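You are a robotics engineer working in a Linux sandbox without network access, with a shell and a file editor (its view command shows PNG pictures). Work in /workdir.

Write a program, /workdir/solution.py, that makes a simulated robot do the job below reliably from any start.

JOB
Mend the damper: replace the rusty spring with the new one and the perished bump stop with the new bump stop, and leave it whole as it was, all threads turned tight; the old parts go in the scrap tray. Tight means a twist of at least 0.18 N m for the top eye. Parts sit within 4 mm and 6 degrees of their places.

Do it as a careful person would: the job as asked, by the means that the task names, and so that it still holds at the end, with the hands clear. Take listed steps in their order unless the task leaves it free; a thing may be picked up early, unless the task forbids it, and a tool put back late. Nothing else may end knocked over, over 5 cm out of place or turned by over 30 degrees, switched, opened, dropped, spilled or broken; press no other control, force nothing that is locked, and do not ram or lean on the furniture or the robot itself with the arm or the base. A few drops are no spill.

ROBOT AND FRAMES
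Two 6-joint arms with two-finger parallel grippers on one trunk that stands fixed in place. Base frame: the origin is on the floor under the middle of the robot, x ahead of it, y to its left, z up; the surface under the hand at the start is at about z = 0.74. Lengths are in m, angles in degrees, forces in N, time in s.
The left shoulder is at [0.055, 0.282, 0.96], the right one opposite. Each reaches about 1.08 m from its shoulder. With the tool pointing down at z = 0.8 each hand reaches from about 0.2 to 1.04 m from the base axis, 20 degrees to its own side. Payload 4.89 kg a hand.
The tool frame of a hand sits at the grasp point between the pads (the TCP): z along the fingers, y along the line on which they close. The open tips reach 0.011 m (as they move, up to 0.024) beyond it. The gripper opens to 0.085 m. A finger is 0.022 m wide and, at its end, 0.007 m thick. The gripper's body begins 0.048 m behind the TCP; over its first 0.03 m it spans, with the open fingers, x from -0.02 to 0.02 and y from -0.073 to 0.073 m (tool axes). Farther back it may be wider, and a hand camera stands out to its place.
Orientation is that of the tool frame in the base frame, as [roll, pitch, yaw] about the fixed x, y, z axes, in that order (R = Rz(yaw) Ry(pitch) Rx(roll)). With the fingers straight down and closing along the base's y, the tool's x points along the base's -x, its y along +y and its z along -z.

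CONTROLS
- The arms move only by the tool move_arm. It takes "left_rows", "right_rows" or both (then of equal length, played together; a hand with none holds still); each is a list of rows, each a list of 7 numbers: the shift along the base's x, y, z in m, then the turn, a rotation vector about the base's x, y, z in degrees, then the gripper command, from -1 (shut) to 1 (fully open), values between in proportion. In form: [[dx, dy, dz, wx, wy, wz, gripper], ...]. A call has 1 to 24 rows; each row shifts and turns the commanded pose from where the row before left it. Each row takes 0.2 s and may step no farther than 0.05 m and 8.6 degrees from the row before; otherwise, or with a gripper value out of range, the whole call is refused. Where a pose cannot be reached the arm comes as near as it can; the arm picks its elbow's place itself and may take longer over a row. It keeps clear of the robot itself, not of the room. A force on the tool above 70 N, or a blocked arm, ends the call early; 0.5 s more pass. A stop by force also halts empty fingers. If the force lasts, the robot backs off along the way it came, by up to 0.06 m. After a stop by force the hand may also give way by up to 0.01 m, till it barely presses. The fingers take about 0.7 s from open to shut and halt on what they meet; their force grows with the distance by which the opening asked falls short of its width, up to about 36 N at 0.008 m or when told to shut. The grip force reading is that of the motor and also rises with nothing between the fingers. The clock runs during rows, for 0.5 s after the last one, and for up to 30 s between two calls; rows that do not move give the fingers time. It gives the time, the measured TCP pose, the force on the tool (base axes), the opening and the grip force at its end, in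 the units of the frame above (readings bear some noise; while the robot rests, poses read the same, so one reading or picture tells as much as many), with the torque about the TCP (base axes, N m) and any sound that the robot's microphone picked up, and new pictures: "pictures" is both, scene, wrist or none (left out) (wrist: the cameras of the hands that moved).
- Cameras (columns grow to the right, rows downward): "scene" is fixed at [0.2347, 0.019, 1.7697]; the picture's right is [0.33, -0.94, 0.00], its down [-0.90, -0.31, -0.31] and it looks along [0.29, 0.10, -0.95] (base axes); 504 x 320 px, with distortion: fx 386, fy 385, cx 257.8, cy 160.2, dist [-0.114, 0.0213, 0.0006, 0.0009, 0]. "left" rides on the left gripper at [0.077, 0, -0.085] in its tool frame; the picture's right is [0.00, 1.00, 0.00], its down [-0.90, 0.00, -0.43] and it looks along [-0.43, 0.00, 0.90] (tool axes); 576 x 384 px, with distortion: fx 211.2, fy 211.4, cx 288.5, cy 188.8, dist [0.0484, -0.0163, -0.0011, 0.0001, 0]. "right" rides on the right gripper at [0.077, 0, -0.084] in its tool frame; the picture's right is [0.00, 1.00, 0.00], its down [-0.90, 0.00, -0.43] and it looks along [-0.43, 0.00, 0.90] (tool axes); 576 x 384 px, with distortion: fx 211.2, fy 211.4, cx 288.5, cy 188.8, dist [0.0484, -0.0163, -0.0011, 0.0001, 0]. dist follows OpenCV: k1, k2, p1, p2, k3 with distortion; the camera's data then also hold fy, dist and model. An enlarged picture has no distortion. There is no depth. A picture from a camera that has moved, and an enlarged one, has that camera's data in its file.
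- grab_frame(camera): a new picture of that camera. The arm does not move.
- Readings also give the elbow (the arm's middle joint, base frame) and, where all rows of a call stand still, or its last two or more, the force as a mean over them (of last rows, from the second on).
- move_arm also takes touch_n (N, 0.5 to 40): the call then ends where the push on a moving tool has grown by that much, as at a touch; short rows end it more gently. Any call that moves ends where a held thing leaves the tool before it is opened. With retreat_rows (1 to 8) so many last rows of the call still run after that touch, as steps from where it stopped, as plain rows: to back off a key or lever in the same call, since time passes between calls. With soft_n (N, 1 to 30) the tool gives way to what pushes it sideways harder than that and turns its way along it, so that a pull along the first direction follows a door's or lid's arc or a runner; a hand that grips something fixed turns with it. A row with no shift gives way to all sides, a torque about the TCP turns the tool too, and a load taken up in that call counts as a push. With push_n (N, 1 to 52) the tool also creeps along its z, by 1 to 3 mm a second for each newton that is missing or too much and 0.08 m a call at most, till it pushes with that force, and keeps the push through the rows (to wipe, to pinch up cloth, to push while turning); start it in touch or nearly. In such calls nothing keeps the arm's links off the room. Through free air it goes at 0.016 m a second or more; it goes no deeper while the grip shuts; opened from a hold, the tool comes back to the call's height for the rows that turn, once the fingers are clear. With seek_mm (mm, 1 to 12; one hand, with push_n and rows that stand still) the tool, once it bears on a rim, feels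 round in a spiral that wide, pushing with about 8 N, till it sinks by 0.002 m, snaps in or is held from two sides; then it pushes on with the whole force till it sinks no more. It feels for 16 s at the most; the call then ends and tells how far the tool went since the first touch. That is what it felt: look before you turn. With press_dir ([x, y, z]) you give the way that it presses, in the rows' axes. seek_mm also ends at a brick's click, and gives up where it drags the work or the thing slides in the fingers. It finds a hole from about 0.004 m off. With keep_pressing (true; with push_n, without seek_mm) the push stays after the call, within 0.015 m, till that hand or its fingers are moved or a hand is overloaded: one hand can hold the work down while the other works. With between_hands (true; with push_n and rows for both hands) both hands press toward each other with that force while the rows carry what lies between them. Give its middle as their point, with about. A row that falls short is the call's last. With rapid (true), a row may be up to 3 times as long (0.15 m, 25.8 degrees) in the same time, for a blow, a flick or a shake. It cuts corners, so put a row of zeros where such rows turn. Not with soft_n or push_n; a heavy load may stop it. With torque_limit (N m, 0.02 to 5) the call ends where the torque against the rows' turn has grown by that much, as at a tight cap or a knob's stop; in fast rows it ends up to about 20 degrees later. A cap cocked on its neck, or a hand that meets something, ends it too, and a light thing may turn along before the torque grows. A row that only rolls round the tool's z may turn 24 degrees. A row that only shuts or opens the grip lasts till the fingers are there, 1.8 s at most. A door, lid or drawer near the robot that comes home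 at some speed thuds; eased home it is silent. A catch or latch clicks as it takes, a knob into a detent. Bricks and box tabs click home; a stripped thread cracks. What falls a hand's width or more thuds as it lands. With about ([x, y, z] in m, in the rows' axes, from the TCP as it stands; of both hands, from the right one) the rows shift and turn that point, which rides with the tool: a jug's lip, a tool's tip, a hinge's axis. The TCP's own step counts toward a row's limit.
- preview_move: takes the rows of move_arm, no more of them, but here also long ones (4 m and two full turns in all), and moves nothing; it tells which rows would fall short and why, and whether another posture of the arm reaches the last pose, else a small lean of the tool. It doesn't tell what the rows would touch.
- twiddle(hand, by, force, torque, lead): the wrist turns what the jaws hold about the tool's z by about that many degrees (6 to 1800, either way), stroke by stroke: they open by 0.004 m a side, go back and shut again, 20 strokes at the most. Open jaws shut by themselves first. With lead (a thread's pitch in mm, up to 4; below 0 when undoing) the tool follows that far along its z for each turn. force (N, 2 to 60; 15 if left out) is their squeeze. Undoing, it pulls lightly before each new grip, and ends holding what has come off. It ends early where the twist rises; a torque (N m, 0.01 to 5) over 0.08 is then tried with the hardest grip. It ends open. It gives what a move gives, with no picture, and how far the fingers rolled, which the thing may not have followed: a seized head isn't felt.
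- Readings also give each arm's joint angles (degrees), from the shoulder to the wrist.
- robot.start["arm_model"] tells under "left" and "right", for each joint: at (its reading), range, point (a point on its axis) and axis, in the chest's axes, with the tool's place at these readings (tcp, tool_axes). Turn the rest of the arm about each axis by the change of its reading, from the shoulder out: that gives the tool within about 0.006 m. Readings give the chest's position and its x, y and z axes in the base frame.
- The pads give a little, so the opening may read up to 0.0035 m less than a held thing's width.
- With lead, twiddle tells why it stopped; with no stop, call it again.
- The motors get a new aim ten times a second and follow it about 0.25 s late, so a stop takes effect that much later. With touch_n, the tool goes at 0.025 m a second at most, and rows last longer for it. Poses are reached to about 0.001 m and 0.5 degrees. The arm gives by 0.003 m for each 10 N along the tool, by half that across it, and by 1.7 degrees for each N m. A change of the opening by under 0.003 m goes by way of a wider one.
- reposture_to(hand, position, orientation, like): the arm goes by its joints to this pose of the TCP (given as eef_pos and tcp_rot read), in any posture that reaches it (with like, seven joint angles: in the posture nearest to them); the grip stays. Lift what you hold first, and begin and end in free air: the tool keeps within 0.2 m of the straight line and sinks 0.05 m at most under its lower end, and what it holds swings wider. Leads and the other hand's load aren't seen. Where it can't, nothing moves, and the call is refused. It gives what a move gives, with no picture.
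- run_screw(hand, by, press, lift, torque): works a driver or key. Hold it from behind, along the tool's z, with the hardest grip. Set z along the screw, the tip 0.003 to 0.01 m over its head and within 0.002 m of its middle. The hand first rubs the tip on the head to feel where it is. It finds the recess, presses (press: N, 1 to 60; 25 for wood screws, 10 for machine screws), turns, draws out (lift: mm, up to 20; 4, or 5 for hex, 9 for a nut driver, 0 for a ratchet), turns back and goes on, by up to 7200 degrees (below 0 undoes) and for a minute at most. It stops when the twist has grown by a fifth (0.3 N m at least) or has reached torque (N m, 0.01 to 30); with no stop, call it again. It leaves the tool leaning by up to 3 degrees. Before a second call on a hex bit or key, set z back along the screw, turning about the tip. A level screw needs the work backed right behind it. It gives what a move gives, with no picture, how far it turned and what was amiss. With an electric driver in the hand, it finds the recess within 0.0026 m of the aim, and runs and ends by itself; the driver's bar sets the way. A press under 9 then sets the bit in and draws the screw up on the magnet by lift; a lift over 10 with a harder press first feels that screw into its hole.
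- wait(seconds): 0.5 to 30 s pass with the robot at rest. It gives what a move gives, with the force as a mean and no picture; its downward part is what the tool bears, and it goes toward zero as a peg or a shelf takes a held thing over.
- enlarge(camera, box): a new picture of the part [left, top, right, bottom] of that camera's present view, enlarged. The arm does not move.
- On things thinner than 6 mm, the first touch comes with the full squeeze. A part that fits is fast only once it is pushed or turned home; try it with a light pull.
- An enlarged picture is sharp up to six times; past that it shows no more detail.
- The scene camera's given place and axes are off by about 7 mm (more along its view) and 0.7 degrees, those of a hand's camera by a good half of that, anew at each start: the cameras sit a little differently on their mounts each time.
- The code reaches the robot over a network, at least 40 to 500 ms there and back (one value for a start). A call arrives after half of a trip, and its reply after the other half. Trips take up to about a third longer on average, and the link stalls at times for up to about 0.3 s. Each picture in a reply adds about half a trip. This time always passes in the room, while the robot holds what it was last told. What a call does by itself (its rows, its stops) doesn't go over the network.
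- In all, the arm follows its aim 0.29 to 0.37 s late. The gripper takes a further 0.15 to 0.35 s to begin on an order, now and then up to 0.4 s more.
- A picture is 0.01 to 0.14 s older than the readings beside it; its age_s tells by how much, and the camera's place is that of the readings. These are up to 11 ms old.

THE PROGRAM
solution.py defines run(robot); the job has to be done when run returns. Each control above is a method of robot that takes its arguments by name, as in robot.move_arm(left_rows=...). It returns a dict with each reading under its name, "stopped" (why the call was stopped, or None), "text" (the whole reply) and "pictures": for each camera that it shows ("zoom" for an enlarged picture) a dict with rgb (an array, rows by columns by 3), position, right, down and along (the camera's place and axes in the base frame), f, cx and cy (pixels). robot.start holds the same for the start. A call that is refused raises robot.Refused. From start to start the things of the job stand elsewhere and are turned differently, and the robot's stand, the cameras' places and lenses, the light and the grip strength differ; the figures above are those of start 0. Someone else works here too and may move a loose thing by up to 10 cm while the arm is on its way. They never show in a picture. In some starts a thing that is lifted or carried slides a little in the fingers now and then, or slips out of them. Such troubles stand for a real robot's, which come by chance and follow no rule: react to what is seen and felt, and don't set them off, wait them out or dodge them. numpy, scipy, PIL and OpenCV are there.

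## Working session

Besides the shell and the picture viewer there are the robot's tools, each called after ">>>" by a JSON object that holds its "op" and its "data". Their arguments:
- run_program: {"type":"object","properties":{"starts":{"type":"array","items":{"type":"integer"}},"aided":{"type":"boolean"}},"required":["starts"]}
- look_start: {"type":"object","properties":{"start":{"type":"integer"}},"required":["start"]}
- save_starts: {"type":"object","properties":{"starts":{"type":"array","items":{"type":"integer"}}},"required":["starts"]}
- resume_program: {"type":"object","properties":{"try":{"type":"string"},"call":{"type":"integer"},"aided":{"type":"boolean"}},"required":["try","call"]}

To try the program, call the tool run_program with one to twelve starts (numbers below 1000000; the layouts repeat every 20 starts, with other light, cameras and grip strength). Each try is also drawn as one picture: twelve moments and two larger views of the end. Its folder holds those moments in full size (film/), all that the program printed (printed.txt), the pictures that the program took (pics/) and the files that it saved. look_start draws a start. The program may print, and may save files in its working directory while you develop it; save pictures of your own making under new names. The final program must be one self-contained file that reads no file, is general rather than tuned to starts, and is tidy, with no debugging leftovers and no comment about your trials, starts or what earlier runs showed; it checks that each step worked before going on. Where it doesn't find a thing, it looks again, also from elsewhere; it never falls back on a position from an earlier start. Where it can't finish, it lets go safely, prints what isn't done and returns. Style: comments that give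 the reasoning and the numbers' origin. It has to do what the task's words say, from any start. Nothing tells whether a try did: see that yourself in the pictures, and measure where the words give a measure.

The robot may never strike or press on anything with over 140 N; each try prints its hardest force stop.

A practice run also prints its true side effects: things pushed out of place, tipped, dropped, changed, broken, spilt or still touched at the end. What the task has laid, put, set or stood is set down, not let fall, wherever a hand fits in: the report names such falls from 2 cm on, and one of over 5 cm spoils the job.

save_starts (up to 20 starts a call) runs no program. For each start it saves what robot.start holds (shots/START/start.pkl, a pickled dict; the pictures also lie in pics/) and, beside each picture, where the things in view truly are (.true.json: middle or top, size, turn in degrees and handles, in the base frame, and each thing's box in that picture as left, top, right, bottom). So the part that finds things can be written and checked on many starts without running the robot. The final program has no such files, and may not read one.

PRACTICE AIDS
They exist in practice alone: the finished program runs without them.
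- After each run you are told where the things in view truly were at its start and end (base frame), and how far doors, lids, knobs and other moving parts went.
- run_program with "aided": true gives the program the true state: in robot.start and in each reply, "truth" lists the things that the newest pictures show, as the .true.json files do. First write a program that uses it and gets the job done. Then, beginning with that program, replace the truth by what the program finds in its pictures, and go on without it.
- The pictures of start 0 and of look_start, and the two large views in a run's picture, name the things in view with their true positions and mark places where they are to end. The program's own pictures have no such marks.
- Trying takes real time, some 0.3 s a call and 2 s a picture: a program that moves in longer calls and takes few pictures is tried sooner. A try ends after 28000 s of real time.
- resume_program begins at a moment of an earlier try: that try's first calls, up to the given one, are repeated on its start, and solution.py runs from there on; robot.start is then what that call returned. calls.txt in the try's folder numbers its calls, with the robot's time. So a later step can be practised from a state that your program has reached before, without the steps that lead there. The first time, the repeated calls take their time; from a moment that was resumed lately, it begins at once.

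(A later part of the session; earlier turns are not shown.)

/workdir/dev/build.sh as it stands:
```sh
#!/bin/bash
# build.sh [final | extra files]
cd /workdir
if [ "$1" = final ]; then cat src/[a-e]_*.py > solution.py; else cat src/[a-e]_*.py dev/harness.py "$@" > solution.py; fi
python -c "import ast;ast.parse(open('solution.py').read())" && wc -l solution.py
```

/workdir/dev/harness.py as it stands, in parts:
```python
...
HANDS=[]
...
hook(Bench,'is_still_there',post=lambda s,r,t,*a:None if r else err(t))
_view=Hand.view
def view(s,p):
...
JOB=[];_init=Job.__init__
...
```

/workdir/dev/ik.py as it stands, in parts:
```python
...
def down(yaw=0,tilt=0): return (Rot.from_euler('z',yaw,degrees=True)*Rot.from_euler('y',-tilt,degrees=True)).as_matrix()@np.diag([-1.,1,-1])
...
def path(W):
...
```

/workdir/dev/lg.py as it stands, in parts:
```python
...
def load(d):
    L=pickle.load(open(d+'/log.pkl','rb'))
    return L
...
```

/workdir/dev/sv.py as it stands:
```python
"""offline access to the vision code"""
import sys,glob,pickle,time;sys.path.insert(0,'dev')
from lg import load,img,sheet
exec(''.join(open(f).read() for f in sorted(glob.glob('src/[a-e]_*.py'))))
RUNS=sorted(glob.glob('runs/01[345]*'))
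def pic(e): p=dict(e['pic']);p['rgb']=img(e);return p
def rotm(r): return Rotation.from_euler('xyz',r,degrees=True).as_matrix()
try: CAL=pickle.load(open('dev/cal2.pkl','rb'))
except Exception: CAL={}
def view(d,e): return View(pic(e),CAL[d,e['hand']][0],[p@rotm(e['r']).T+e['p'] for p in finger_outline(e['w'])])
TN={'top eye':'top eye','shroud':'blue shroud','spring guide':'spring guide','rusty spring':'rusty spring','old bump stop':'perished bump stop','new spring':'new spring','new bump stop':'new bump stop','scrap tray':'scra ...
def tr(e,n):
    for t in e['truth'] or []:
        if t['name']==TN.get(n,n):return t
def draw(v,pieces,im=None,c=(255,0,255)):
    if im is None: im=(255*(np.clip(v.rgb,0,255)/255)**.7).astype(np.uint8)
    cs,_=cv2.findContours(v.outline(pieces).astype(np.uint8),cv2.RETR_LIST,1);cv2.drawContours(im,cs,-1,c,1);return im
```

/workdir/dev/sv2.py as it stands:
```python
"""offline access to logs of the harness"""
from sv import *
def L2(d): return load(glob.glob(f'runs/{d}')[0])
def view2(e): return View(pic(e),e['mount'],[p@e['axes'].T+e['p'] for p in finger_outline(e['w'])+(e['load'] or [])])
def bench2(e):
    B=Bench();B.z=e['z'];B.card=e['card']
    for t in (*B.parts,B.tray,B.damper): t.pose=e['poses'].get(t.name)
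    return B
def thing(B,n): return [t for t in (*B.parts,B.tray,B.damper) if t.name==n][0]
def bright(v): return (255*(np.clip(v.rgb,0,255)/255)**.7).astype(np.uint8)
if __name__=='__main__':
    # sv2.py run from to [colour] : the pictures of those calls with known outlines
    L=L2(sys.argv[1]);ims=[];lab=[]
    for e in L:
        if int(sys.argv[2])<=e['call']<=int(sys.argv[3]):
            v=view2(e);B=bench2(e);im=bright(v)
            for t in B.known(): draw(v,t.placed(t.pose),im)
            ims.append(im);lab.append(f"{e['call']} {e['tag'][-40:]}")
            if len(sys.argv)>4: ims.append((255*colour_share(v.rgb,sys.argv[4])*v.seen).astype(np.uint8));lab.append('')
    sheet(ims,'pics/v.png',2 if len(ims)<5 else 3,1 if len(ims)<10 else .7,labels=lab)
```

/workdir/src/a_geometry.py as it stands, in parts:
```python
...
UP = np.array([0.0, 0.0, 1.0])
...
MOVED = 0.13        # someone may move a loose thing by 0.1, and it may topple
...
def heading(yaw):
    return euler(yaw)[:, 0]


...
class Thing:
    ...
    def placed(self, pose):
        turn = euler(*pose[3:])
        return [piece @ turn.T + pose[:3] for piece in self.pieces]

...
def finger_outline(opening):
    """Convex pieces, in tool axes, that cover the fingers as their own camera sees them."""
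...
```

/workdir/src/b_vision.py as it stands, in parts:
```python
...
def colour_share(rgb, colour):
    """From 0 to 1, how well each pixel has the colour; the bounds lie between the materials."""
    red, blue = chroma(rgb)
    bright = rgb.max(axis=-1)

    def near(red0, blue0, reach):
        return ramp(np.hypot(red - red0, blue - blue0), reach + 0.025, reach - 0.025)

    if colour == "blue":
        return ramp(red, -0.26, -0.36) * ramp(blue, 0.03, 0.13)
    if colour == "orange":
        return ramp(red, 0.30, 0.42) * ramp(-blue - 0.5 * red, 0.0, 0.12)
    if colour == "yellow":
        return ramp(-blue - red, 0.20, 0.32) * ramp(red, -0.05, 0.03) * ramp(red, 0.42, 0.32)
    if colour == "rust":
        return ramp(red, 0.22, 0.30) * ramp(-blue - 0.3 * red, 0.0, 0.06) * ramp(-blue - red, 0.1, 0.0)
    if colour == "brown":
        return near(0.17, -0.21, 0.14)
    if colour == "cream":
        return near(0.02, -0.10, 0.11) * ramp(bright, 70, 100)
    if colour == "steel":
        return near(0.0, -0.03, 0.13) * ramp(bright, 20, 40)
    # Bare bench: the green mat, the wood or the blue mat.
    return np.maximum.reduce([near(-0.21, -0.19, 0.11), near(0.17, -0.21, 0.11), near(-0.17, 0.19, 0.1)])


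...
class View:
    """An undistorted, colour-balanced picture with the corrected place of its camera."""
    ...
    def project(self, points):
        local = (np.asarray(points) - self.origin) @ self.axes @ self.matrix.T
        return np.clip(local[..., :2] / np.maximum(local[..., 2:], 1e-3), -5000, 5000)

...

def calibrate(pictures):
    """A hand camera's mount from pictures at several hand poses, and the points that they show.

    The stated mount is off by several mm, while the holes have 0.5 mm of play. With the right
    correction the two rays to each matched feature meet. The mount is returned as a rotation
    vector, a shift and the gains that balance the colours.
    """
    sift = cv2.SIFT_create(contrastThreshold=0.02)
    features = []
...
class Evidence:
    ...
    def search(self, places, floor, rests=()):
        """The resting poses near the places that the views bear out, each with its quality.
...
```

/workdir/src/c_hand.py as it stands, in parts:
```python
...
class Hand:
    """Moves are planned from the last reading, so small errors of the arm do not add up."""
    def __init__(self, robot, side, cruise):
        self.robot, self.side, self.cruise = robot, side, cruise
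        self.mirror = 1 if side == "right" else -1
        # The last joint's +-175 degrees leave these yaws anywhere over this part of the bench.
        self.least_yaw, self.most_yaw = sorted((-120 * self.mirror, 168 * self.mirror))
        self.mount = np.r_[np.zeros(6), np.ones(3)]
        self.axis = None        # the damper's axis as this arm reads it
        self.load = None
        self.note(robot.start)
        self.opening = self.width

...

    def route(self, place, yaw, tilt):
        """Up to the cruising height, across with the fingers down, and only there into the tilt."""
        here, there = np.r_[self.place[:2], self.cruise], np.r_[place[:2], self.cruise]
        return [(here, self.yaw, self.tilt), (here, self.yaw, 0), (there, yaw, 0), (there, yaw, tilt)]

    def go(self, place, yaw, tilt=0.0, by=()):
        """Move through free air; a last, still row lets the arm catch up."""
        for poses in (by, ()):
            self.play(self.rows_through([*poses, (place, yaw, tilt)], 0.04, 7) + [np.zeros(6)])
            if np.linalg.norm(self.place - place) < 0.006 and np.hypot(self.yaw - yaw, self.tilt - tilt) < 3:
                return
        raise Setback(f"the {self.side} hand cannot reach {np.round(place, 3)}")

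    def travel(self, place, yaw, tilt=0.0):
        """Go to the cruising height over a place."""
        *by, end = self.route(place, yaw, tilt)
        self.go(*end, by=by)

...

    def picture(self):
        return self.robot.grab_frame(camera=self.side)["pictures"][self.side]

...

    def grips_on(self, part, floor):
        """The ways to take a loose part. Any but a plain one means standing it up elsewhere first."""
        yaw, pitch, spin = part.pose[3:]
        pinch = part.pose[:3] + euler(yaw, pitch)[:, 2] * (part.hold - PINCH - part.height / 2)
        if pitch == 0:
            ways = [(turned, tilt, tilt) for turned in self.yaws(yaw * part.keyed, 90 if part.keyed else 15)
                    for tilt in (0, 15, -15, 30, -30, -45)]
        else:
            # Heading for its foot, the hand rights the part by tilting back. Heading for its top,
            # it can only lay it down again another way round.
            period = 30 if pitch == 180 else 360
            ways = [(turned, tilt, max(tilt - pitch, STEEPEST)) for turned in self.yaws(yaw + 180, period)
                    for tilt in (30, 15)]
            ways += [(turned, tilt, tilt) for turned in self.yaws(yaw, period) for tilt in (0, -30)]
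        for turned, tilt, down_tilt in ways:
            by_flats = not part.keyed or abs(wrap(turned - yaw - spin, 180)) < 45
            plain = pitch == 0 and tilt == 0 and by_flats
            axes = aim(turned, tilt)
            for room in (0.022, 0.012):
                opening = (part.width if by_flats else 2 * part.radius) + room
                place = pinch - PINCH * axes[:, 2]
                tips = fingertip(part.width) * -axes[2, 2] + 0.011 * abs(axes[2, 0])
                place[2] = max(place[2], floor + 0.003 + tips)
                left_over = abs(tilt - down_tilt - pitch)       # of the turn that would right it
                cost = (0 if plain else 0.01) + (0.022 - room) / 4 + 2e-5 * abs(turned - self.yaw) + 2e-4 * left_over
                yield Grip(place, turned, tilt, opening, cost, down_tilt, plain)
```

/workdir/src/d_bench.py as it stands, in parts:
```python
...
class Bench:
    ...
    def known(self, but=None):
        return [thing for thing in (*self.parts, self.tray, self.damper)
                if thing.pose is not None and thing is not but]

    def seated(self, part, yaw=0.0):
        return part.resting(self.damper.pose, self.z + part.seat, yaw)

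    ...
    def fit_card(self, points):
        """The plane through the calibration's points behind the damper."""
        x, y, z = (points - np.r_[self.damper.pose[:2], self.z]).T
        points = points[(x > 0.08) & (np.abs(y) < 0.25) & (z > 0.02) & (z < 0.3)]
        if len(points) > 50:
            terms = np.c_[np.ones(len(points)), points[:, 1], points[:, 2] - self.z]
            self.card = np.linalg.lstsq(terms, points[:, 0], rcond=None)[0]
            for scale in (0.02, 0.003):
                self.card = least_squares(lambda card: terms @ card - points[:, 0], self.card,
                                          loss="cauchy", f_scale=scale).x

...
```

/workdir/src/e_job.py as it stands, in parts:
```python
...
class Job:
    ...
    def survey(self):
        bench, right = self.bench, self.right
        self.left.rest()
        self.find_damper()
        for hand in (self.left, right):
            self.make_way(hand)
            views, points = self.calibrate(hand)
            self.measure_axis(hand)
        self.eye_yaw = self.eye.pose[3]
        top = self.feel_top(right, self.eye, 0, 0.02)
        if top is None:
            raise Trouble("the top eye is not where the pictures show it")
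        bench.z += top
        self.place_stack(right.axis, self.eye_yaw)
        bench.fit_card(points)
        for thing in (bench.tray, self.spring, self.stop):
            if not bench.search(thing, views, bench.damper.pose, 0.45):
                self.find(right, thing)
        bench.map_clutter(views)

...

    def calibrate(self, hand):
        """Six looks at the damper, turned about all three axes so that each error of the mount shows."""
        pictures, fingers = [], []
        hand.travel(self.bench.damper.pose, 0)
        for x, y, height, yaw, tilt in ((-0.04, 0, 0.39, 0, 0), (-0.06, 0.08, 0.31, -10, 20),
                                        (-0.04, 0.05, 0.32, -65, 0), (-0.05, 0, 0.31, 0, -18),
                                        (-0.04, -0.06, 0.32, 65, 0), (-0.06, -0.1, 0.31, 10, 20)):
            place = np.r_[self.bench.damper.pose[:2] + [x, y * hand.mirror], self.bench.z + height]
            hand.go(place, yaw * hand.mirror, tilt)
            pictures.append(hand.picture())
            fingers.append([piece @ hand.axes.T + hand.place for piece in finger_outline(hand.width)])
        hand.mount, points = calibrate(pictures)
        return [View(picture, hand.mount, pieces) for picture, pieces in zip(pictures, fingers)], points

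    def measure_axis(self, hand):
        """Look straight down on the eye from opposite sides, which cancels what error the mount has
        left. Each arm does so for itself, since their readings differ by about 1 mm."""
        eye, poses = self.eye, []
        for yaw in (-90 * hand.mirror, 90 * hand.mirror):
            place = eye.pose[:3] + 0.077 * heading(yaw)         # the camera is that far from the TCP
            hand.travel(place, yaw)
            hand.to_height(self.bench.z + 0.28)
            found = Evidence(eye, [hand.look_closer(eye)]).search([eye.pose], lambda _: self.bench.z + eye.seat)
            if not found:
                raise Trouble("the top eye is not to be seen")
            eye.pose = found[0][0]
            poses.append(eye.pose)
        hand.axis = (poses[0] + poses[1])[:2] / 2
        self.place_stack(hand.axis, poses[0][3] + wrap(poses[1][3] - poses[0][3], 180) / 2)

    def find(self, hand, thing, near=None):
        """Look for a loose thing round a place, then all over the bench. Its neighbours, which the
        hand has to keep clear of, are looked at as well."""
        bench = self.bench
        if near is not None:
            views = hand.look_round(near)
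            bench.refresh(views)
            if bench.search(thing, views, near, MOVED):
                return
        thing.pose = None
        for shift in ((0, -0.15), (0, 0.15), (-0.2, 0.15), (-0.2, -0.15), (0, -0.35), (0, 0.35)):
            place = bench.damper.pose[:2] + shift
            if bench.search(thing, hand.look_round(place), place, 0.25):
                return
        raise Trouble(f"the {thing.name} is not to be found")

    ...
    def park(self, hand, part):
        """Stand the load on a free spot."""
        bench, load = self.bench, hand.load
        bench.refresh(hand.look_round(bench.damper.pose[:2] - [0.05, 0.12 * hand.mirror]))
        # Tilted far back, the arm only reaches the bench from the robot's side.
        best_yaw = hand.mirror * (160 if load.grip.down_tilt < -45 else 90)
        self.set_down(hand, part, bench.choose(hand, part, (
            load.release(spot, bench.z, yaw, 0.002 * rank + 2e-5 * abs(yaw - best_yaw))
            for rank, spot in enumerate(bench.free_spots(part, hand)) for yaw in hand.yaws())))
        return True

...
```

```bash
cd /workdir && cat > dev/ed.py <<'E'
def sub(f,old,new,n=1):
    p='/workdir/src/'+{'a':'a_geometry','b':'b_vision','c':'c_hand','d':'d_bench','e':'e_job','h':'../dev/harness'}[f]+'.py'
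    s=open(p).read();assert s.count(old)==n,(f,s.count(old),old[:80]);open(p,'w').write(s.replace(old,new))
def cut(f,start,end,new):
    p='/workdir/src/'+{'a':'a_geometry','b':'b_vision','c':'c_hand','d':'d_bench','e':'e_job','h':'../dev/harness'}[f]+'.py'
    s=open(p).read();assert s.count(start)==1,(f,s.count(start),start);i=s.index(start);j=s.index(end,i+1) if end else len(s);open(p,'w').write(s[:i]+new+s[j:])
E
python - <<'E'
import sys;sys.path.insert(0,'/workdir/dev')
from ed import *
sub('b','''        return near(0.17, -0.21, 0.14)
''','''        return np.maximum(near(0.18, -0.25, 0.12), near(0.17, -0.38, 0.1))      # also blurred with the tray
''')
cut('c','    def route(self','    def go(','''    def above(self, place):
        """The point at cruising height nearest to a place that the arm reaches with the fingers down."""
        shoulder = np.array([0.055, -0.282 * self.mirror])
        way = place[:2] - shoulder
        return np.r_[shoulder + way * min(1, 0.765 / np.linalg.norm(way)), self.cruise]

    def route(self, place, yaw, tilt):
        """Up to the cruising height, across with the fingers down, and only there into the tilt."""
        return [(np.r_[self.place[:2], self.cruise], self.yaw, self.tilt), (self.above(self.place), self.yaw, 0),
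                (self.above(place), yaw, 0), (np.r_[place[:2], self.cruise], yaw, tilt)]

''')
cut('c','    def picture(self)','    def grips_on(','''    def in_front(self):
        """The fingers and their load, which hide the bench from the camera."""
        pieces = finger_outline(self.width) + (self.load.pieces if self.load else [])
        return [piece @ self.axes.T + self.place for piece in pieces]

    def calibrate(self, centre):
        """Six looks at a place, turned about all three axes so that each error of the mount shows.
        Returns the views, and the points in space that they share."""
        shots = []
        self.travel(centre, 0)
        for x, y, z, yaw, tilt in ((-0.04, 0, 0.39, 0, 0), (-0.06, 0.08, 0.31, -10, 20),
                                   (-0.04, 0.05, 0.32, -65, 0), (-0.05, 0, 0.31, 0, -18),
                                   (-0.04, -0.06, 0.32, 65, 0), (-0.06, -0.1, 0.31, 10, 20)):
            self.go(centre + [x, y * self.mirror, z], yaw * self.mirror, tilt)
            shots.append((self.robot.grab_frame(camera=self.side)["pictures"][self.side], self.in_front()))
        self.mount, points = find_mount([picture for picture, _ in shots])
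        views = [View(picture, self.mount, fingers) for picture, fingers in shots]
        self.reference = (views[-1], self.place, self.axes)
        return views, points

    def look(self, box=None):
        """The camera's whole view, or a box of it enlarged."""
        if box is None:
            picture = self.robot.grab_frame(camera=self.side)["pictures"][self.side]
        else:
            picture = self.robot.enlarge(camera=self.side, box=box)["pictures"]["zoom"]
        return View(picture, self.mount, self.in_front())

    def look_at(self, points, margin):
        """A view enlarged so far that these points and a margin round them fill it."""
        view, place, axes = self.reference
        points = points[:, None] + margin * np.array([heading(yaw) for yaw in range(0, 360, 30)])
        size = np.array(view.seen.shape[::-1])
        pixels = np.clip(view.project((points.reshape(-1, 3) - self.place) @ self.axes @ axes.T + place), 0, size)
        half = size / 2 * max((np.ptp(pixels, axis=0) / size).max(), 1 / 6)     # sharp up to six times
        middle = np.clip((pixels.min(0) + pixels.max(0)) / 2, half, size - half)
        return self.look([int(round(edge)) for edge in np.r_[middle - half, middle + half]])

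    def look_closer(self, thing):
        return self.look_at(np.vstack(thing.placed(thing.pose)), 0.018)

    def look_round(self, place, reach):
        """Two views, a quarter turn apart, of everything within reach of a place on the bench."""
        views = []
        for yaw in sorted((-45, 45), key=lambda yaw: abs(yaw - self.yaw)):
            self.travel(self.above(np.maximum(place - 0.04 * heading(yaw), [0.33, -1, 0])), yaw)
            views.append(self.look_at(np.array([place, place + 0.06 * UP]), reach))
        return views

''')
sub('c','''        self.axis = None        # the damper''','''        self.reference = None   # one calibrated view, with the hand's place and axes then
        self.axis = None        # the damper''')
sub('b','def calibrate(pictures):','def find_mount(pictures):')
cut('e','    def calibrate(self, hand)','    def measure_axis','')
sub('e','views, points = self.calibrate(hand)','views, points = hand.calibrate(bench.under(bench.damper.pose))')
sub('d','''    def seated(self''','''    def under(self, place):
        return np.r_[place[:2], self.z]

    def seated(self''')
sub('d','np.r_[self.damper.pose[:2], self.z]','self.under(self.damper.pose)',2)
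sub('e','views = hand.look_round(near)','views = hand.look_round(bench.under(near), MOVED + thing.radius + 0.02)')
sub('e','''            place = bench.damper.pose[:2] + shift
            if bench.search(thing, hand.look_round(place), place, 0.25):''','''            place = bench.under(bench.damper.pose[:2] + shift)
            if bench.search(thing, hand.look_round(place, 0.24), place, 0.2):''')
sub('e','hand.look_round(bench.damper.pose[:2] - [0.05, 0.12 * hand.mirror])','hand.look_round(bench.under(bench.damper.pose[:2] - [0.05, 0.12 * hand.mirror]), 0.27)')
cut('h','_view=Hand.view','JOB=[]','''_vinit=View.__init__
def vinit(v,p,mount,fingers=()):
    q=dict(p);q['rgb']=cv2.imencode('.png',p['rgb'])[1];B=JOB[0].bench;s=min(HANDS,key=lambda h:np.linalg.norm(h.place-p['position']))
    LOG.append(dict(tag='/'.join(STACK),call=NOW[1],hand=s.side,pic=q,truth=s.robot.rep.get('truth'),mount=mount,fingers=[f.astype(np.float32) for f in fingers],p=s.place,axes=s.axes,w=s.width,
        poses={t.name:t.pose.copy() for t in B.known()},card=B.card,z=B.z,cells=(B.clutter,B.open_cells)))
    _vinit(v,p,mount,fingers)
View.__init__=vinit
''')
s=open('/workdir/dev/sv2.py').read()
s=s.replace("[p@e['axes'].T+e['p'] for p in finger_outline(e['w'])+(e['load'] or [])]","e['fingers']").replace("B.card=e['card']","B.card=e['card'];B.clutter,B.open_cells=e['cells']")
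open('/workdir/dev/sv2.py','w').write(s)
E
dev/build.sh
```

```text
1346 solution.py
```

>>> {"op": "run_program", "data": {"starts": [2], "aided": true}}

```text
start 2: the program ran to its end; ended at 981 s after 563 calls; force stops 0; side effects: none; picture: runs/018_start2/film.png
truly, at the start (base frame, m): new bump stop middle [0.473, -0.261, 0.75], turned -21.0 degrees; new spring middle [0.495, -0.149, 0.799], turned 111.0 degrees; blue shroud middle [0.605, -0.065, 0.893], turned -90.0 degrees; top eye middle [0.605, -0.065, 0.952], turned -90.0 degrees; rusty spring middle [0.605, -0.065, 0.861], turned -90.0 degrees; scrap top [0.547, 0.072, 0.744], turned -75.0 degrees
truly, at the end (base frame, m): new spring middle [0.605, -0.064, 0.861], turned -115.0 degrees; blue shroud middle [0.606, -0.065, 0.893], turned -174.0 degrees; top eye middle [0.605, -0.065, 0.952], turned -89.0 degrees; rusty spring middle [0.522, 0.07, 0.761], turned 105.0 degrees; perished bump stop middle [0.614, 0.091, 0.754], turned -29.0 degrees; scrap top [0.547, 0.072, 0.744], turned -75.0 degrees; rubber bush middle [0.525, -0.405, 0.751], turned -90.0 degrees; head nut middle [0.54, 0.34, 0.749], turned -90.0 degrees; head nut middle [0.54, 0.39, 0.749], turned -90.0 degrees; head nut middle [0.54, 0.29, 0.749], turned -90.0 degrees; head nut middle [0.54, 0.44, 0.749], turned -90.0 degrees; rubber bush middle [0.525, -0.465, 0.751], turned -90.0 degrees; plug cap middle [0.605, 0.3, 0.764], turned -90.0 degrees; rubber bush middle [0.583, -0.405, 0.751], turned -90.0 degrees; rubber bush middle [0.583, -0.465, 0.751], turned -90.0 degrees; spark plug middle [0.685, 0.405, 0.794], turned -90.0 degrees
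The damper is mended and the old parts are in the tray.
```

```bash
cd /workdir; cut -c1-200 runs/018_start2/out.txt | tail -n +18
```

```text
 315.4 #186  > move right spring guide
 330.6 #196   take right spring guide ->  w 0.0357 
 337.1 #201   choose right spring guide -> G([425.1 -80.5 771. ] y90 t0 o50 d0 p1)  
 368.1 #217   find right spring guide ->  err [ 0.6 -0.7  0.5] rest [0. 0.] tilt 0 
 368.1 #217  > move left rusty spring
 402.1 #234   take left rusty spring ->  w 0.0346 
 413.9 #239   find left scrap tray ->  err [-0.3  0.4  0. ] rest [0. 0.] tilt 0 yaw 0.4 
 413.9 #240   choose left rusty spring -> G([494.5  58.  772.3] y15 t25 o49 d0 p1)  
 445.2 #254   find left rusty spring ->  err [2.4 0.2 0.4] rest [90.  0.] tilt 90 
 445.2 #254  > move left old bump stop
 465.7 #268   take left old bump stop ->  w 0.0219 
 472.5 #272   find left scrap tray ->  err [-0.2  0.2  0. ] rest [0. 0.] tilt 0 yaw 0.3 
 472.5 #273   choose left old bump stop -> G([614.4  90.6 770. ] y15 t0 o36 d0 p1)  
 502.4 #289   find left old bump stop ->  err [-1.5  0.1  0. ] rest [0. 0.] tilt 0 
 502.4 #289  > move right new bump stop
 513.3 #294    find right new bump stop ->  err [-0.4 -0.7  0. ] rest [0. 0.] tilt 0 
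 513.3 #295    choose right new bump stop -> G([ 472.6 -261.7  766.9] y45 t0 o44 d0 p1)  
 526.4 #304    examine right new bump stop -> True err [ 0.4 -0.5  0. ] rest [0. 0.] tilt 0 
 526.4 #305    choose right new bump stop -> G([ 473.4 -261.5  766.9] y45 t0 o44 d0 p1)  
 542.4 #316   take right new bump stop ->  w 0.0201 
 560.8 #322    >> the right tool went since the first touch: [0.0, -0.0007, 0.0] | stopped in row 3 (right hand): it sank and bears again, or is held from two sides; the commanded pose is now the meas
 561.9 #323   thread_on right new bump stop 90 -> -0.0012 xy [-0.4 -0.9] 
 573.7 #333   feel_top right new bump stop 0.0120 0.0300 -> 0.0003  
 573.7 #333  > move right new spring
 581.4 #337    find right new spring ->  err [ 0.2 -1.4  0. ] rest [0. 0.] tilt 0 
 581.4 #338    choose right new spring -> G([ 495.2 -150.4  850. ] y-45 t0 o57 d0 p1)  
 589.5 #343    examine right new spring -> True err [-0.6  0.1  0. ] rest [0. 0.] tilt 0 
 589.5 #344    choose right new spring -> G([ 494.4 -148.9  850. ] y-45 t0 o57 d0 p1)  
 607.3 #357   take right new spring ->  w 0.0353 
 624.9 #364   thread_on right new spring 90 -> 0.0009 xy [0.6 0.5] 
 636.4 #374   feel_top right new spring 0.0210 0.0300 -> 0.0002  
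 636.4 #374  > move right spring guide
 643.9 #378    find right spring guide ->  err [ 0.5 -0.8  0.5] rest [0. 0.] tilt 0 
 643.9 #379    choose right spring guide -> G([425.5 -81.8 771. ] y-45 t0 o58 d0 p1)  
 654.5 #385    examine right spring guide -> True err [ 0.6 -1.1  0.5] rest [0. 0.] tilt 0 
 654.5 #386    choose right spring guide -> G([425.6 -82.1 771. ] y-45 t0 o58 d0 p1)  
 669.4 #395   take right spring guide ->  w 0.0356 
 700.6 #402    >> the right tool went since the first touch: [-0.0021, 0.0002, 0.0001]
 701.6 #403   thread_on right spring guide 90 -> 0.0003 xy [-1.3  2. ] 
 710.2 #410   feel_top right spring guide 0.0220 0.0300 -> -0.0001  
 710.2 #410  > move right shroud
 717.8 #414    find right shroud ->  err [ 0.3 -1.  -0.2] rest [0. 0.] tilt 0 
 717.8 #415    choose right shroud -> G([ 655.3 -301.   806. ] y-45 t0 o66 d0 p1)  
 729.9 #424    examine right shroud -> True err [-0.1 -1.7 -0.2] rest [0. 0.] tilt 0 
 729.9 #425    choose right shroud -> G([ 654.9 -301.7  806. ] y-45 t0 o66 d0 p1)  
 745.5 #434   take right shroud ->  w 0.0443 
 764.8 #441    >> the right tool went since the first touch: [0.0, 0.0011, -0.0577] | stopped in row 3 (right hand): it sank and bears again, or is held from two sides; the commanded pose is now the m
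 769.5 #443    >> the right tool went since the first touch: [-0.0005, 0.0009, -0.0079] | stopped in row 3 (right hand): it sank and bears again, or is held from two sides; the commanded pose is now t
 770.5 #444   thread_on right shroud 90 -> 0.0003 xy [0.8 2. ] 
 780.2 #452   feel_top right shroud 0.0300 0.0300 -> 0.0004  
 780.2 #452  > move right top eye
 787.7 #456    find right top eye ->  err [ 0.  -0.9 -0. ] rest [0. 0.] tilt 0 yaw 0.1 
 787.7 #457    choose right top eye -> G([ 604.  -206.9  776. ] y-90 t0 o40 d0 p1)  
 800.7 #465    examine right top eye -> True err [-0.2 -1.  -0. ] rest [0. 0.] tilt 0 yaw -0.1 
 800.7 #466    choose right top eye -> G([ 603.8 -207.   776. ] y-90 t0 o40 d0 p1)  
 817.6 #478   take right top eye ->  w 0.018 
 849.7 #486    >> the right tool went since the first touch: [0.0001, -0.0001, -0.0004]
 849.7 #486   thread_on right top eye 113.4157 -> 0.0050 xy [-0.4  1.3] 
 931.9 #530   turn_in right -66.5843 -> True yaw -65.1 T -0.1 z 0.9675 
 941.0 #540   tighten right -> True yaw -89.2 T 0.33 
 949.8 #547   feel_top right top eye 0 0.0200 -> 0.0001  
 949.8 #547  > check_tray 
 961.6 #552   find left scrap tray ->  err [-0.2  0.6  0. ] rest [0. 0.] tilt 0 yaw 0.5 
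 967.9 #556   find left rusty spring ->  err [2.1 0.2 0.4] rest [90.  0.] tilt 90 
 974.7 #560   find left old bump stop ->  err [-1.5  0.3  0. ] rest [0. 0.] tilt 0 
The damper is mended and the old parts are in the tray.
 974.7 #560  > withdraw 
 980.8 #563  end
```

```bash
cd /workdir; ls -la --time-style=full-iso runs/018_start2 runs/018_start2/pics | head -30; ls runs/018_start2/pics | wc -l; du -sh runs; df -h /workdir | tail -1; cp -r src dev/src_v1
```

```text
runs/018_start2:
total 21420
drwxr-xr-x  4 agent agent     4096 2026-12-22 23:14:29.046694322 +0000 .
drwxr-xr-x 39 agent agent     4096 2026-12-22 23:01:39.806661876 +0000 ..
-rw-r--r--  1 agent agent    11729 1970-01-01 00:00:00.000000000 +0000 calls.txt
drwxr-xr-x  2 agent agent     4096 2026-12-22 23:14:28.994694319 +0000 film
-rw-r--r--  1 agent agent  1779012 1970-01-01 00:00:00.000000000 +0000 film.png
-rw-r--r--  1 agent agent 20039067 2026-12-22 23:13:54.350692858 +0000 log.pkl
-rw-r--r--  1 agent agent     6247 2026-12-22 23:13:54.350692858 +0000 out.txt
drwxr-xr-x  2 agent agent     4096 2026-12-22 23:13:51.765744038 +0000 pics
-rw-r--r--  1 agent agent       57 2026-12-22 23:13:54.350692858 +0000 printed.txt
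-rw-r--r--  1 agent agent    67859 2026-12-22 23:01:39.813084225 +0000 solution.py

runs/018_start2/pics:
total 19508
drwxr-xr-x 2 agent agent   4096 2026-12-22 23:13:51.765744038 +0000 .
drwxr-xr-x 4 agent agent   4096 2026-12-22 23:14:29.046694322 +0000 ..
-rw-r--r-- 1 agent agent    273 1970-01-01 00:00:00.000000000 +0000 000_left.json
-rw-r--r-- 1 agent agent 267951 1970-01-01 00:00:00.000000000 +0000 000_left.png
-rw-r--r-- 1 agent agent    275 1970-01-01 00:00:00.000000000 +0000 000_right.json
-rw-r--r-- 1 agent agent 305031 1970-01-01 00:00:00.000000000 +0000 000_right.png
-rw-r--r-- 1 agent agent    275 1970-01-01 00:00:00.000000000 +0000 000_scene.json
-rw-r--r-- 1 agent agent 230076 1970-01-01 00:00:00.000000000 +0000 000_scene.png
-rw-r--r-- 1 agent agent    276 1970-01-01 00:00:00.000000000 +0000 004_right.json
-rw-r--r-- 1 agent agent 308625 1970-01-01 00:00:00.000000000 +0000 004_right.png
-rw-r--r-- 1 agent agent    275 1970-01-01 00:00:00.000000000 +0000 006_right.json
-rw-r--r-- 1 agent agent 296772 1970-01-01 00:00:00.000000000 +0000 006_right.png
-rw-r--r-- 1 agent agent    277 1970-01-01 00:00:00.000000000 +0000 012_left.json
-rw-r--r-- 1 agent agent 277194 1970-01-01 00:00:00.000000000 +0000 012_left.png
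-rw-r--r-- 1 agent agent    276 1970-01-01 00:00:00.000000000 +0000 014_left.json
138
1.4G	runs
/dev/vda        252G  2.8G   79G   4% /
```

>>> {"op": "run_program", "data": {"starts": [7,16,14,12,5,10], "aided": true}}

```text
start 7: the program ran to its end; ended at 950 s after 536 calls; force stops 0; side effects: none; picture: runs/019_start7/film.png
truly, at the start (base frame, m): new bump stop middle [0.768, -0.043, 0.75], turned 10.0 degrees; new spring middle [0.589, -0.116, 0.799], turned -20.0 degrees; blue shroud middle [0.655, -0.015, 0.893], turned -90.0 degrees; top eye middle [0.655, -0.015, 0.952], turned -90.0 degrees; rusty spring middle [0.655, -0.015, 0.861], turned -90.0 degrees; scrap top [0.61, 0.143, 0.744], turned -86.0 degrees
truly, at the end (base frame, m): new bump stop middle [0.654, -0.015, 0.885], turned 85.0 degrees; new spring middle [0.656, -0.014, 0.861], turned 114.0 degrees; blue shroud middle [0.655, -0.015, 0.893], turned 179.0 degrees; top eye middle [0.655, -0.015, 0.952], turned 92.0 degrees; rusty spring middle [0.586, 0.146, 0.761], turned 94.0 degrees; perished bump stop middle [0.68, 0.147, 0.754], turned -42.0 degrees; scrap top [0.61, 0.143, 0.744], turned -86.0 degrees; rubber bush middle [0.575, -0.355, 0.751], turned -90.0 degrees; rubber bush middle [0.575, -0.415, 0.751], turned -90.0 degrees; head nut middle [0.59, 0.34, 0.749], turned -90.0 degrees; head nut middle [0.59, 0.39, 0.749], turned -90.0 degrees; head nut middle [0.59, 0.44, 0.749], turned -90.0 degrees; plug cap middle [0.655, 0.35, 0.764], turned -90.0 degrees; rubber bush middle [0.633, -0.355, 0.751], turned -90.0 degrees; head nut middle [0.59, 0.49, 0.749], turned -90.0 degrees; hollow dowel middle [0.655, 0.415, 0.748], turned -90.0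 degrees
The damper is mended and the old parts are in the tray.

start 16: the program ran to its end; ended at 327 s after 181 calls; force stops 0; side effects: none; picture: runs/019_start16/film.png
truly, at the start (base frame, m): new bump stop middle [0.571, -0.181, 0.75], turned -117.0 degrees; new spring middle [0.652, -0.042, 0.799], turned 147.0 degrees; blue shroud middle [0.555, 0.035, 0.893], turned -90.0 degrees; top eye middle [0.555, 0.035, 0.952], turned -90.0 degrees; rusty spring middle [0.555, 0.035, 0.861], turned -90.0 degrees; scrap top [0.441, 0.191, 0.744], turned -84.0 degrees
truly, at the end (base frame, m): new bump stop middle [0.571, -0.181, 0.75], turned -117.0 degrees; new spring middle [0.677, -0.048, 0.799], turned 143.0 degrees; spring guide middle [0.555, 0.035, 0.921], turned -86.0 degrees; blue shroud middle [0.555, 0.035, 0.893], turned -86.0 degrees; top eye middle [0.638, -0.037, 0.75], turned 28.0 degrees; rusty spring middle [0.555, 0.035, 0.861], turned -88.0 degrees; scrap top [0.441, 0.191, 0.744], turned -84.0 degrees; rubber bush middle [0.475, -0.365, 0.751], turned -90.0 degrees; rubber bush middle [0.475, -0.305, 0.751], turned -90.0 degrees; head nut middle [0.49, 0.39, 0.749], turned -90.0 degrees; plug cap middle [0.555, 0.4, 0.764], turned -90.0 degrees; rubber bush middle [0.533, -0.365, 0.751], turned -90.0 degrees; head nut middle [0.49, 0.44, 0.749], turned -90.0 degrees; rubber bush middle [0.533, -0.305, 0.751], turned -90.0 degrees; wheel hub middle [0.525, -0.495, 0.768], turned -90.0 degrees; head nut middle [0.49, 0.49, 0.749], turned -90.0 degrees

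Trying again: the top eye slipped out of the fingers.
Trying again: the right hand has no room for the top eye.
Trying again: the right hand has no room for the top eye.
Trying again: the right hand has no room for the top eye.
Trying again: the right hand has no room for the top eye.
Trying again: the right hand has no room for the top eye.
Trying again: the right hand has no room for the top eye.
Trying again: the right hand has no room for the top eye.
Trying again: the right hand has no room for the top eye.
Trying again: the right hand has no room for the top eye.
Stopped: the top eye could not be put in its place.
Not done: take off the top eye; take off the shroud; take off the spring guide; lay the rusty spring in the tray; lay the old bump stop in the tray; fit the new bump stop; fit the new spring; fit the spring guide; fit the shroud; screw the top eye tight; check the tray.

start 14: the program ran to its end; ended at 329 s after 197 calls; force stops 0; side effects: none; picture: runs/019_start14/film.png
truly, at the start (base frame, m): new bump stop middle [0.669, -0.076, 0.75], turned 108.0 degrees; new spring middle [0.613, 0.007, 0.799], turned -96.0 degrees; blue shroud middle [0.555, 0.035, 0.893], turned -90.0 degrees; top eye middle [0.555, 0.035, 0.952], turned -90.0 degrees; rusty spring middle [0.555, 0.035, 0.861], turned -90.0 degrees; scrap top [0.555, 0.21, 0.744], turned -71.0 degrees; rubber bush middle [0.533, -0.305, 0.751], turned -90.0 degrees; rubber bush middle [0.475, -0.305, 0.751], turned -90.0 degrees; wheel bearing middle [0.595, -0.3, 0.745], turned -90.0 degrees; spacer tube middle [0.595, -0.365, 0.757], turned -90.0 degrees; rubber bush middle [0.533, -0.365, 0.751], turned -90.0 degrees; rubber bush middle [0.475,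 -0.365, 0.751], turned -90.0 degrees
truly, at the end (base frame, m): new bump stop middle [0.669, -0.076, 0.75], turned 108.0 degrees; new spring middle [0.613, 0.007, 0.799], turned -96.0 degrees; blue shroud middle [0.555, 0.035, 0.893], turned -87.0 degrees; top eye middle [0.402, 0.181, 0.75], turned 134.0 degrees; rusty spring middle [0.555, 0.035, 0.861], turned -87.0 degrees; scrap top [0.552, 0.217, 0.744], turned -75.0 degrees; rubber bush middle [0.475, -0.365, 0.751], turned -90.0 degrees; rubber bush middle [0.475, -0.305, 0.751], turned -90.0 degrees; head nut middle [0.49, 0.39, 0.749], turned -90.0 degrees; plug cap middle [0.555, 0.4, 0.764], turned -90.0 degrees; rubber bush middle [0.533, -0.365, 0.751], turned -90.0 degrees; head nut middle [0.49, 0.44, 0.749], turned -90.0 degrees; rubber bush middle [0.533, -0.305, 0.751], turned -90.0 degrees; wheel hub middle [0.525, -0.495, 0.768], turned -90.0 degrees; head nut middle [0.49, 0.49, 0.749], turned -90.0 degrees; spacer tube middle [0.595, -0.365, 0.757], turned -90.0 degrees

Trying again: the top eye slipped out of the fingers.
Trying again: the right hand has no room for the top eye.
Trying again: the right hand has no room for the top eye.
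Trying again: the right hand has no room for the top eye.
Trying again: the right hand has no room for the top eye.
Trying again: the right hand has no room for the top eye.
Trying again: the right hand has no room for the top eye.
Trying again: the right hand has no room for the top eye.
Trying again: the right hand has no room for the top eye.
Trying again: the right hand has no room for the top eye.
Stopped: the top eye could not be put in its place.
Not done: take off the top eye; take off the shroud; take off the spring guide; lay the rusty spring in the tray; lay the old bump stop in the tray; fit the new bump stop; fit the new spring; fit the spring guide; fit the shroud; screw the top eye tight; check the tray.

start 12: the program ran to its end; ended at 1002 s after 564 calls; force stops 0; side effects: none; picture: runs/019_start12/film.png
truly, at the start (base frame, m): new bump stop middle [0.743, -0.043, 0.75], turned -98.0 degrees; new spring middle [0.471, -0.123, 0.799], turned -50.0 degrees; blue shroud middle [0.605, -0.065, 0.893], turned -90.0 degrees; top eye middle [0.605, -0.065, 0.952], turned -90.0 degrees; rusty spring middle [0.605, -0.065, 0.861], turned -90.0 degrees; scrap top [0.673, 0.088, 0.744], turned -115.0 degrees
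truly, at the end (base frame, m): new bump stop middle [0.605, -0.065, 0.885], turned -81.0 degrees; new spring middle [0.605, -0.065, 0.861], turned 85.0 degrees; blue shroud middle [0.605, -0.066, 0.893], turned 92.0 degrees; top eye middle [0.605, -0.065, 0.952], turned -89.0 degrees; rusty spring middle [0.652, 0.102, 0.761], turned 65.0 degrees; perished bump stop middle [0.738, 0.058, 0.754], turned -159.0 degrees; scrap top [0.673, 0.088, 0.744], turned -115.0 degrees; rubber bush middle [0.525, -0.405, 0.751], turned -90.0 degrees; head nut middle [0.54, 0.29, 0.749], turned -90.0 degrees; rubber bush middle [0.525, -0.465, 0.751], turned -90.0 degrees; rubber bush middle [0.583, -0.405, 0.751], turned -90.0 degrees; plug cap middle [0.605, 0.3, 0.764], turned -90.0 degrees; rubber bush middle [0.583, -0.465, 0.751], turned -90.0 degrees; spark plug middle [0.685, 0.405, 0.794], turned -90.0 degrees; wheel bearing middle [0.645, -0.4, 0.745], turned -90.0 degrees; spacer tube middle [0.645, -0.465, 0.757], turned -90.0 degrees
 727.1 #407    MOVED blue shroud [0.435, -0.022, 0.779] [0.418, 0.07, 0.779] tilt 0
Trying again: the shroud has been moved.
The damper is mended and the old parts are in the tray.

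start 5: the program ran to its end; ended at 341 s after 197 calls; force stops 0; side effects: none; picture: runs/019_start5/film.png
truly, at the start (base frame, m): new bump stop middle [0.748, 0.038, 0.75], turned 26.0 degrees; new spring middle [0.64, -0.194, 0.799], turned -42.0 degrees; blue shroud middle [0.655, -0.015, 0.893], turned -90.0 degrees; top eye middle [0.655, -0.015, 0.952], turned -90.0 degrees; rusty spring middle [0.655, -0.015, 0.861], turned -90.0 degrees; scrap top [0.592, 0.156, 0.744], turned -100.0 degrees; rubber bush middle [0.575, -0.355, 0.751], turned -90.0 degrees
truly, at the end (base frame, m): new bump stop middle [0.748, 0.038, 0.75], turned 26.0 degrees; new spring middle [0.64, -0.194, 0.799], turned -42.0 degrees; blue shroud middle [0.654, -0.015, 0.893], turned -88.0 degrees; top eye middle [0.37, 0.086, 0.753], turned -18.0 degrees; rusty spring middle [0.655, -0.015, 0.861], turned -87.0 degrees; scrap top [0.592, 0.156, 0.744], turned -100.0 degrees; rubber bush middle [0.575, -0.355, 0.751], turned -90.0 degrees; rubber bush middle [0.575, -0.415, 0.751], turned -90.0 degrees; head nut middle [0.59, 0.34, 0.749], turned -90.0 degrees; head nut middle [0.59, 0.39, 0.749], turned -90.0 degrees; head nut middle [0.59, 0.44, 0.749], turned -90.0 degrees; plug cap middle [0.655, 0.35, 0.764], turned -90.0 degrees; rubber bush middle [0.633, -0.355, 0.751], turned -90.0 degrees; head nut middle [0.59, 0.49, 0.749], turned -90.0 degrees; rubber bush middle [0.633, -0.415, 0.751], turned -90.0 degrees; hollow dowel middle [0.655, 0.415, 0.748], turned -90.0 degrees
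Trying again: the top eye slipped out of the fingers.
Trying again: the right hand has no room for the top eye.
Trying again: the right hand has no room for the top eye.
Trying again: the right hand has no room for the top eye.
Trying again: the right hand has no room for the top eye.
Trying again: the right hand has no room for the top eye.
Trying again: the right hand has no room for the top eye.
Trying again: the right hand has no room for the top eye.
Trying again: the right hand has no room for the top eye.
Trying again: the right hand has no room for the top eye.
Stopped: the top eye could not be put in its place.
Not done: take off the top eye; take off the shroud; take off the spring guide; lay the rusty spring in the tray; lay the old bump stop in the tray; fit the new bump stop; fit the new spring; fit the spring guide; fit the shroud; screw the top eye tight; check the tray.

start 10: the program ran to its end; ended at 58 s after 28 calls; force stops 0; side effects: none; picture: runs/019_start10/film.png
truly, at the start (base frame, m): new bump stop middle [0.541, -0.071, 0.75], turned -85.0 degrees; new spring middle [0.646, -0.207, 0.799], turned -30.0 degrees; blue shroud middle [0.655, -0.115, 0.893], turned -90.0 degrees; top eye middle [0.655, -0.115, 0.952], turned -90.0 degrees; rusty spring middle [0.655, -0.115, 0.861], turned -90.0 degrees; scrap top [0.66, 0.082, 0.744], turned -83.0 degrees
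truly, at the end (base frame, m): new bump stop middle [0.541, -0.071, 0.75], turned -85.0 degrees; new spring middle [0.646, -0.207, 0.799], turned -30.0 degrees; blue shroud middle [0.655, -0.115, 0.893], turned -90.0 degrees; top eye middle [0.655, -0.115, 0.952], turned -90.0 degrees; rusty spring middle [0.655, -0.115, 0.861], turned -90.0 degrees; scrap top [0.66, 0.082, 0.744], turned -83.0 degrees; head nut middle [0.59, 0.34, 0.749], turned -90.0 degrees; head nut middle [0.59, 0.29, 0.749], turned -90.0 degrees; rubber bush middle [0.575, -0.455, 0.751], turned -90.0 degrees; head nut middle [0.59, 0.24, 0.749], turned -90.0 degrees; rubber bush middle [0.575, -0.515, 0.751], turned -90.0 degrees; rubber bush middle [0.633, -0.455, 0.751], turned -90.0 degrees; plug cap middle [0.655, 0.25, 0.764], turned -90.0 degrees; hollow dowel middle [0.655, 0.375, 0.748], turned -90.0 degrees; hollow dowel middle [0.655, 0.315, 0.748], turned -90.0 degrees; rubber bush middle [0.633, -0.515, 0.751], turned -90.0 degrees
Stopped: the left hand cannot reach [ 0.7 -0.2  1.1].
Not done: find the damper and the parts; unscrew the top eye; take off the top eye; take off the shroud; take off the spring guide; lay the rusty spring in the tray; lay the old bump stop in the tray; fit the new bump stop; fit the new spring; fit the spring guide; fit the shroud; screw the top eye tight; check the tray.
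```

```bash
cd /workdir; for s in 16 14 5; do echo == $s; cut -c1-260 runs/019_start$s/out.txt | sed -n 8,24p; done; echo; tail -8 runs/019_start10/out.txt | cut -c1-250
```

```text
== 16
 103.8 #53    search new bump stop 0.4500 -> True err [ 0.6  2.  -0.1] rest [0. 0.] tilt 0 
 103.8 #53   > unscrew 
 224.9 #121   comes_off right -> True z 0.9761 
 224.9 #121  > move right top eye
 227.2 #122   MOVED new spring [0.652, -0.042, 0.799] [0.682, -0.049, 0.8] tilt 5
 227.2 #122   >> heard: thud | stopped in row 8 (right hand): the held thing left the tool; the commanded pose is now the measured one
Trying again: the top eye slipped out of the fingers.
 237.3 #128      search new spring 0.1300 -> True err [ 1.2  1.1 -0.1] rest [0. 0.] tilt 0 
 237.3 #128    find right top eye ->  err [-0.5  2.8  2.9] rest [86.  0.] tilt 94 yaw -87.6 
Trying again: the right hand has no room for the top eye.
 247.8 #134    find right top eye ->  err [0.2 1.8 0.7] rest [92. 90.] tilt 94 yaw -89.7 
Trying again: the right hand has no room for the top eye.
 257.4 #140    find right top eye ->  err [0.5 1.6 0.7] rest [92. 90.] tilt 94 yaw -88.5 
Trying again: the right hand has no room for the top eye.
 267.3 #146    find right top eye ->  err [0.5 1.5 0.7] rest [92. 90.] tilt 94 yaw -88.8 
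Trying again: the right hand has no room for the top eye.
 277.1 #152    find right top eye ->  err [0.4 1.6 0.7] rest [92. 90.] tilt 94 yaw -89.3 
== 14
  99.3 #55    search new bump stop 0.4500 -> True err [-0.   0.8 -0.1] rest [0. 0.] tilt 0 
  99.3 #55   > unscrew 
 235.0 #137   comes_off right -> True z 0.9767 
 235.0 #137  > move right top eye
 237.1 #138   MOVED scrap tray [0.555, 0.21, 0.755] [0.552, 0.217, 0.755] tilt 0
 237.1 #138   >> heard: thud | stopped in row 8 (right hand): the held thing left the tool; the commanded pose is now the measured one
Trying again: the top eye slipped out of the fingers.
 246.7 #144    find right top eye ->  err [ 155.3 -125.5    0.7] rest [92. 90.] tilt 94 yaw -40.0 
Trying again: the right hand has no room for the top eye.
 255.7 #150    find right top eye ->  err [ 155.3 -125.8    0.7] rest [92. 90.] tilt 94 yaw -40.5 
Trying again: the right hand has no room for the top eye.
 264.8 #156    find right top eye ->  err [ 154.9 -125.4    2.9] rest [86.  0.] tilt 94 yaw -41.3 
Trying again: the right hand has no room for the top eye.
 274.0 #162    find right top eye ->  err [ 155.2 -125.8    2.9] rest [86.  0.] tilt 94 yaw -40.1 
Trying again: the right hand has no room for the top eye.
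 283.1 #168    find right top eye ->  err [ 154.3 -125.7    0.7] rest [92. 90.] tilt 94 yaw -42.8 
Trying again: the right hand has no room for the top eye.
== 5
 104.7 #54    search new bump stop 0.4500 -> True err [-0.6 -1.2 -0.1] rest [0. 0.] tilt 0 
 104.7 #54   > unscrew 
 241.1 #137   comes_off right -> True z 0.9749 
 241.1 #137  > move right top eye
 243.3 #138   >> heard: thud | stopped in row 8 (right hand): the held thing left the tool; the commanded pose is now the measured one
Trying again: the top eye slipped out of the fingers.
 253.1 #144    find right top eye ->  err [ 284.8 -121.5   -2.3] rest [92. 90.] tilt 86 yaw -67.0 
Trying again: the right hand has no room for the top eye.
 262.7 #150    find right top eye ->  err [285.8 -80.2  -2.3] rest [92. 90.] tilt 86 yaw -73.8 
Trying again: the right hand has no room for the top eye.
 272.5 #156    find right top eye ->  err [ 282.4 -121.2   -0.1] rest [86.  0.] tilt 86 yaw -56.0 
Trying again: the right hand has no room for the top eye.
 282.4 #162    find right top eye ->  err [ 287.2 -121.1   -0.1] rest [86.  0.] tilt 86 yaw -75.0 
Trying again: the right hand has no room for the top eye.
 292.0 #168    find right top eye ->  err [ 288.3 -121.6   -2.3] rest [92. 90.] tilt 86 yaw -78.2 
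Trying again: the right hand has no room for the top eye.
 301.7 #174    find right top eye ->  err [ 288.2 -121.6   -2.3] rest [92. 90.] tilt 86 yaw -78.4 

   0.0 #0    > survey 
   9.4 #5     find_damper  ->  err [ 1.7 -4.8 -0.3] rest [0. 0.] tilt 0 
  50.2 #24     >> left hand out of reach, approached as far as the arm can: row 3 (row 3: joint 3 at its end (1 is at the shoulder); short by 0.007 m and 7.0 degrees)
  51.2 #25     >> left hand out of reach, approached as far as the arm can: row 1 (row 1: joint 3 at its end (1 is at the shoulder); short by 0.004 m and 3.0 degrees)
Stopped: the left hand cannot reach [ 0.7 -0.2  1.1].
Not done: find the damper and the parts; unscrew the top eye; take off the top eye; take off the shroud; take off the spring guide; lay the rusty spring in the tray; lay the old bump stop in the tray; fit the new bump stop; fit the new spring; fit th
  51.2 #25   > withdraw 
  58.1 #28   end
```

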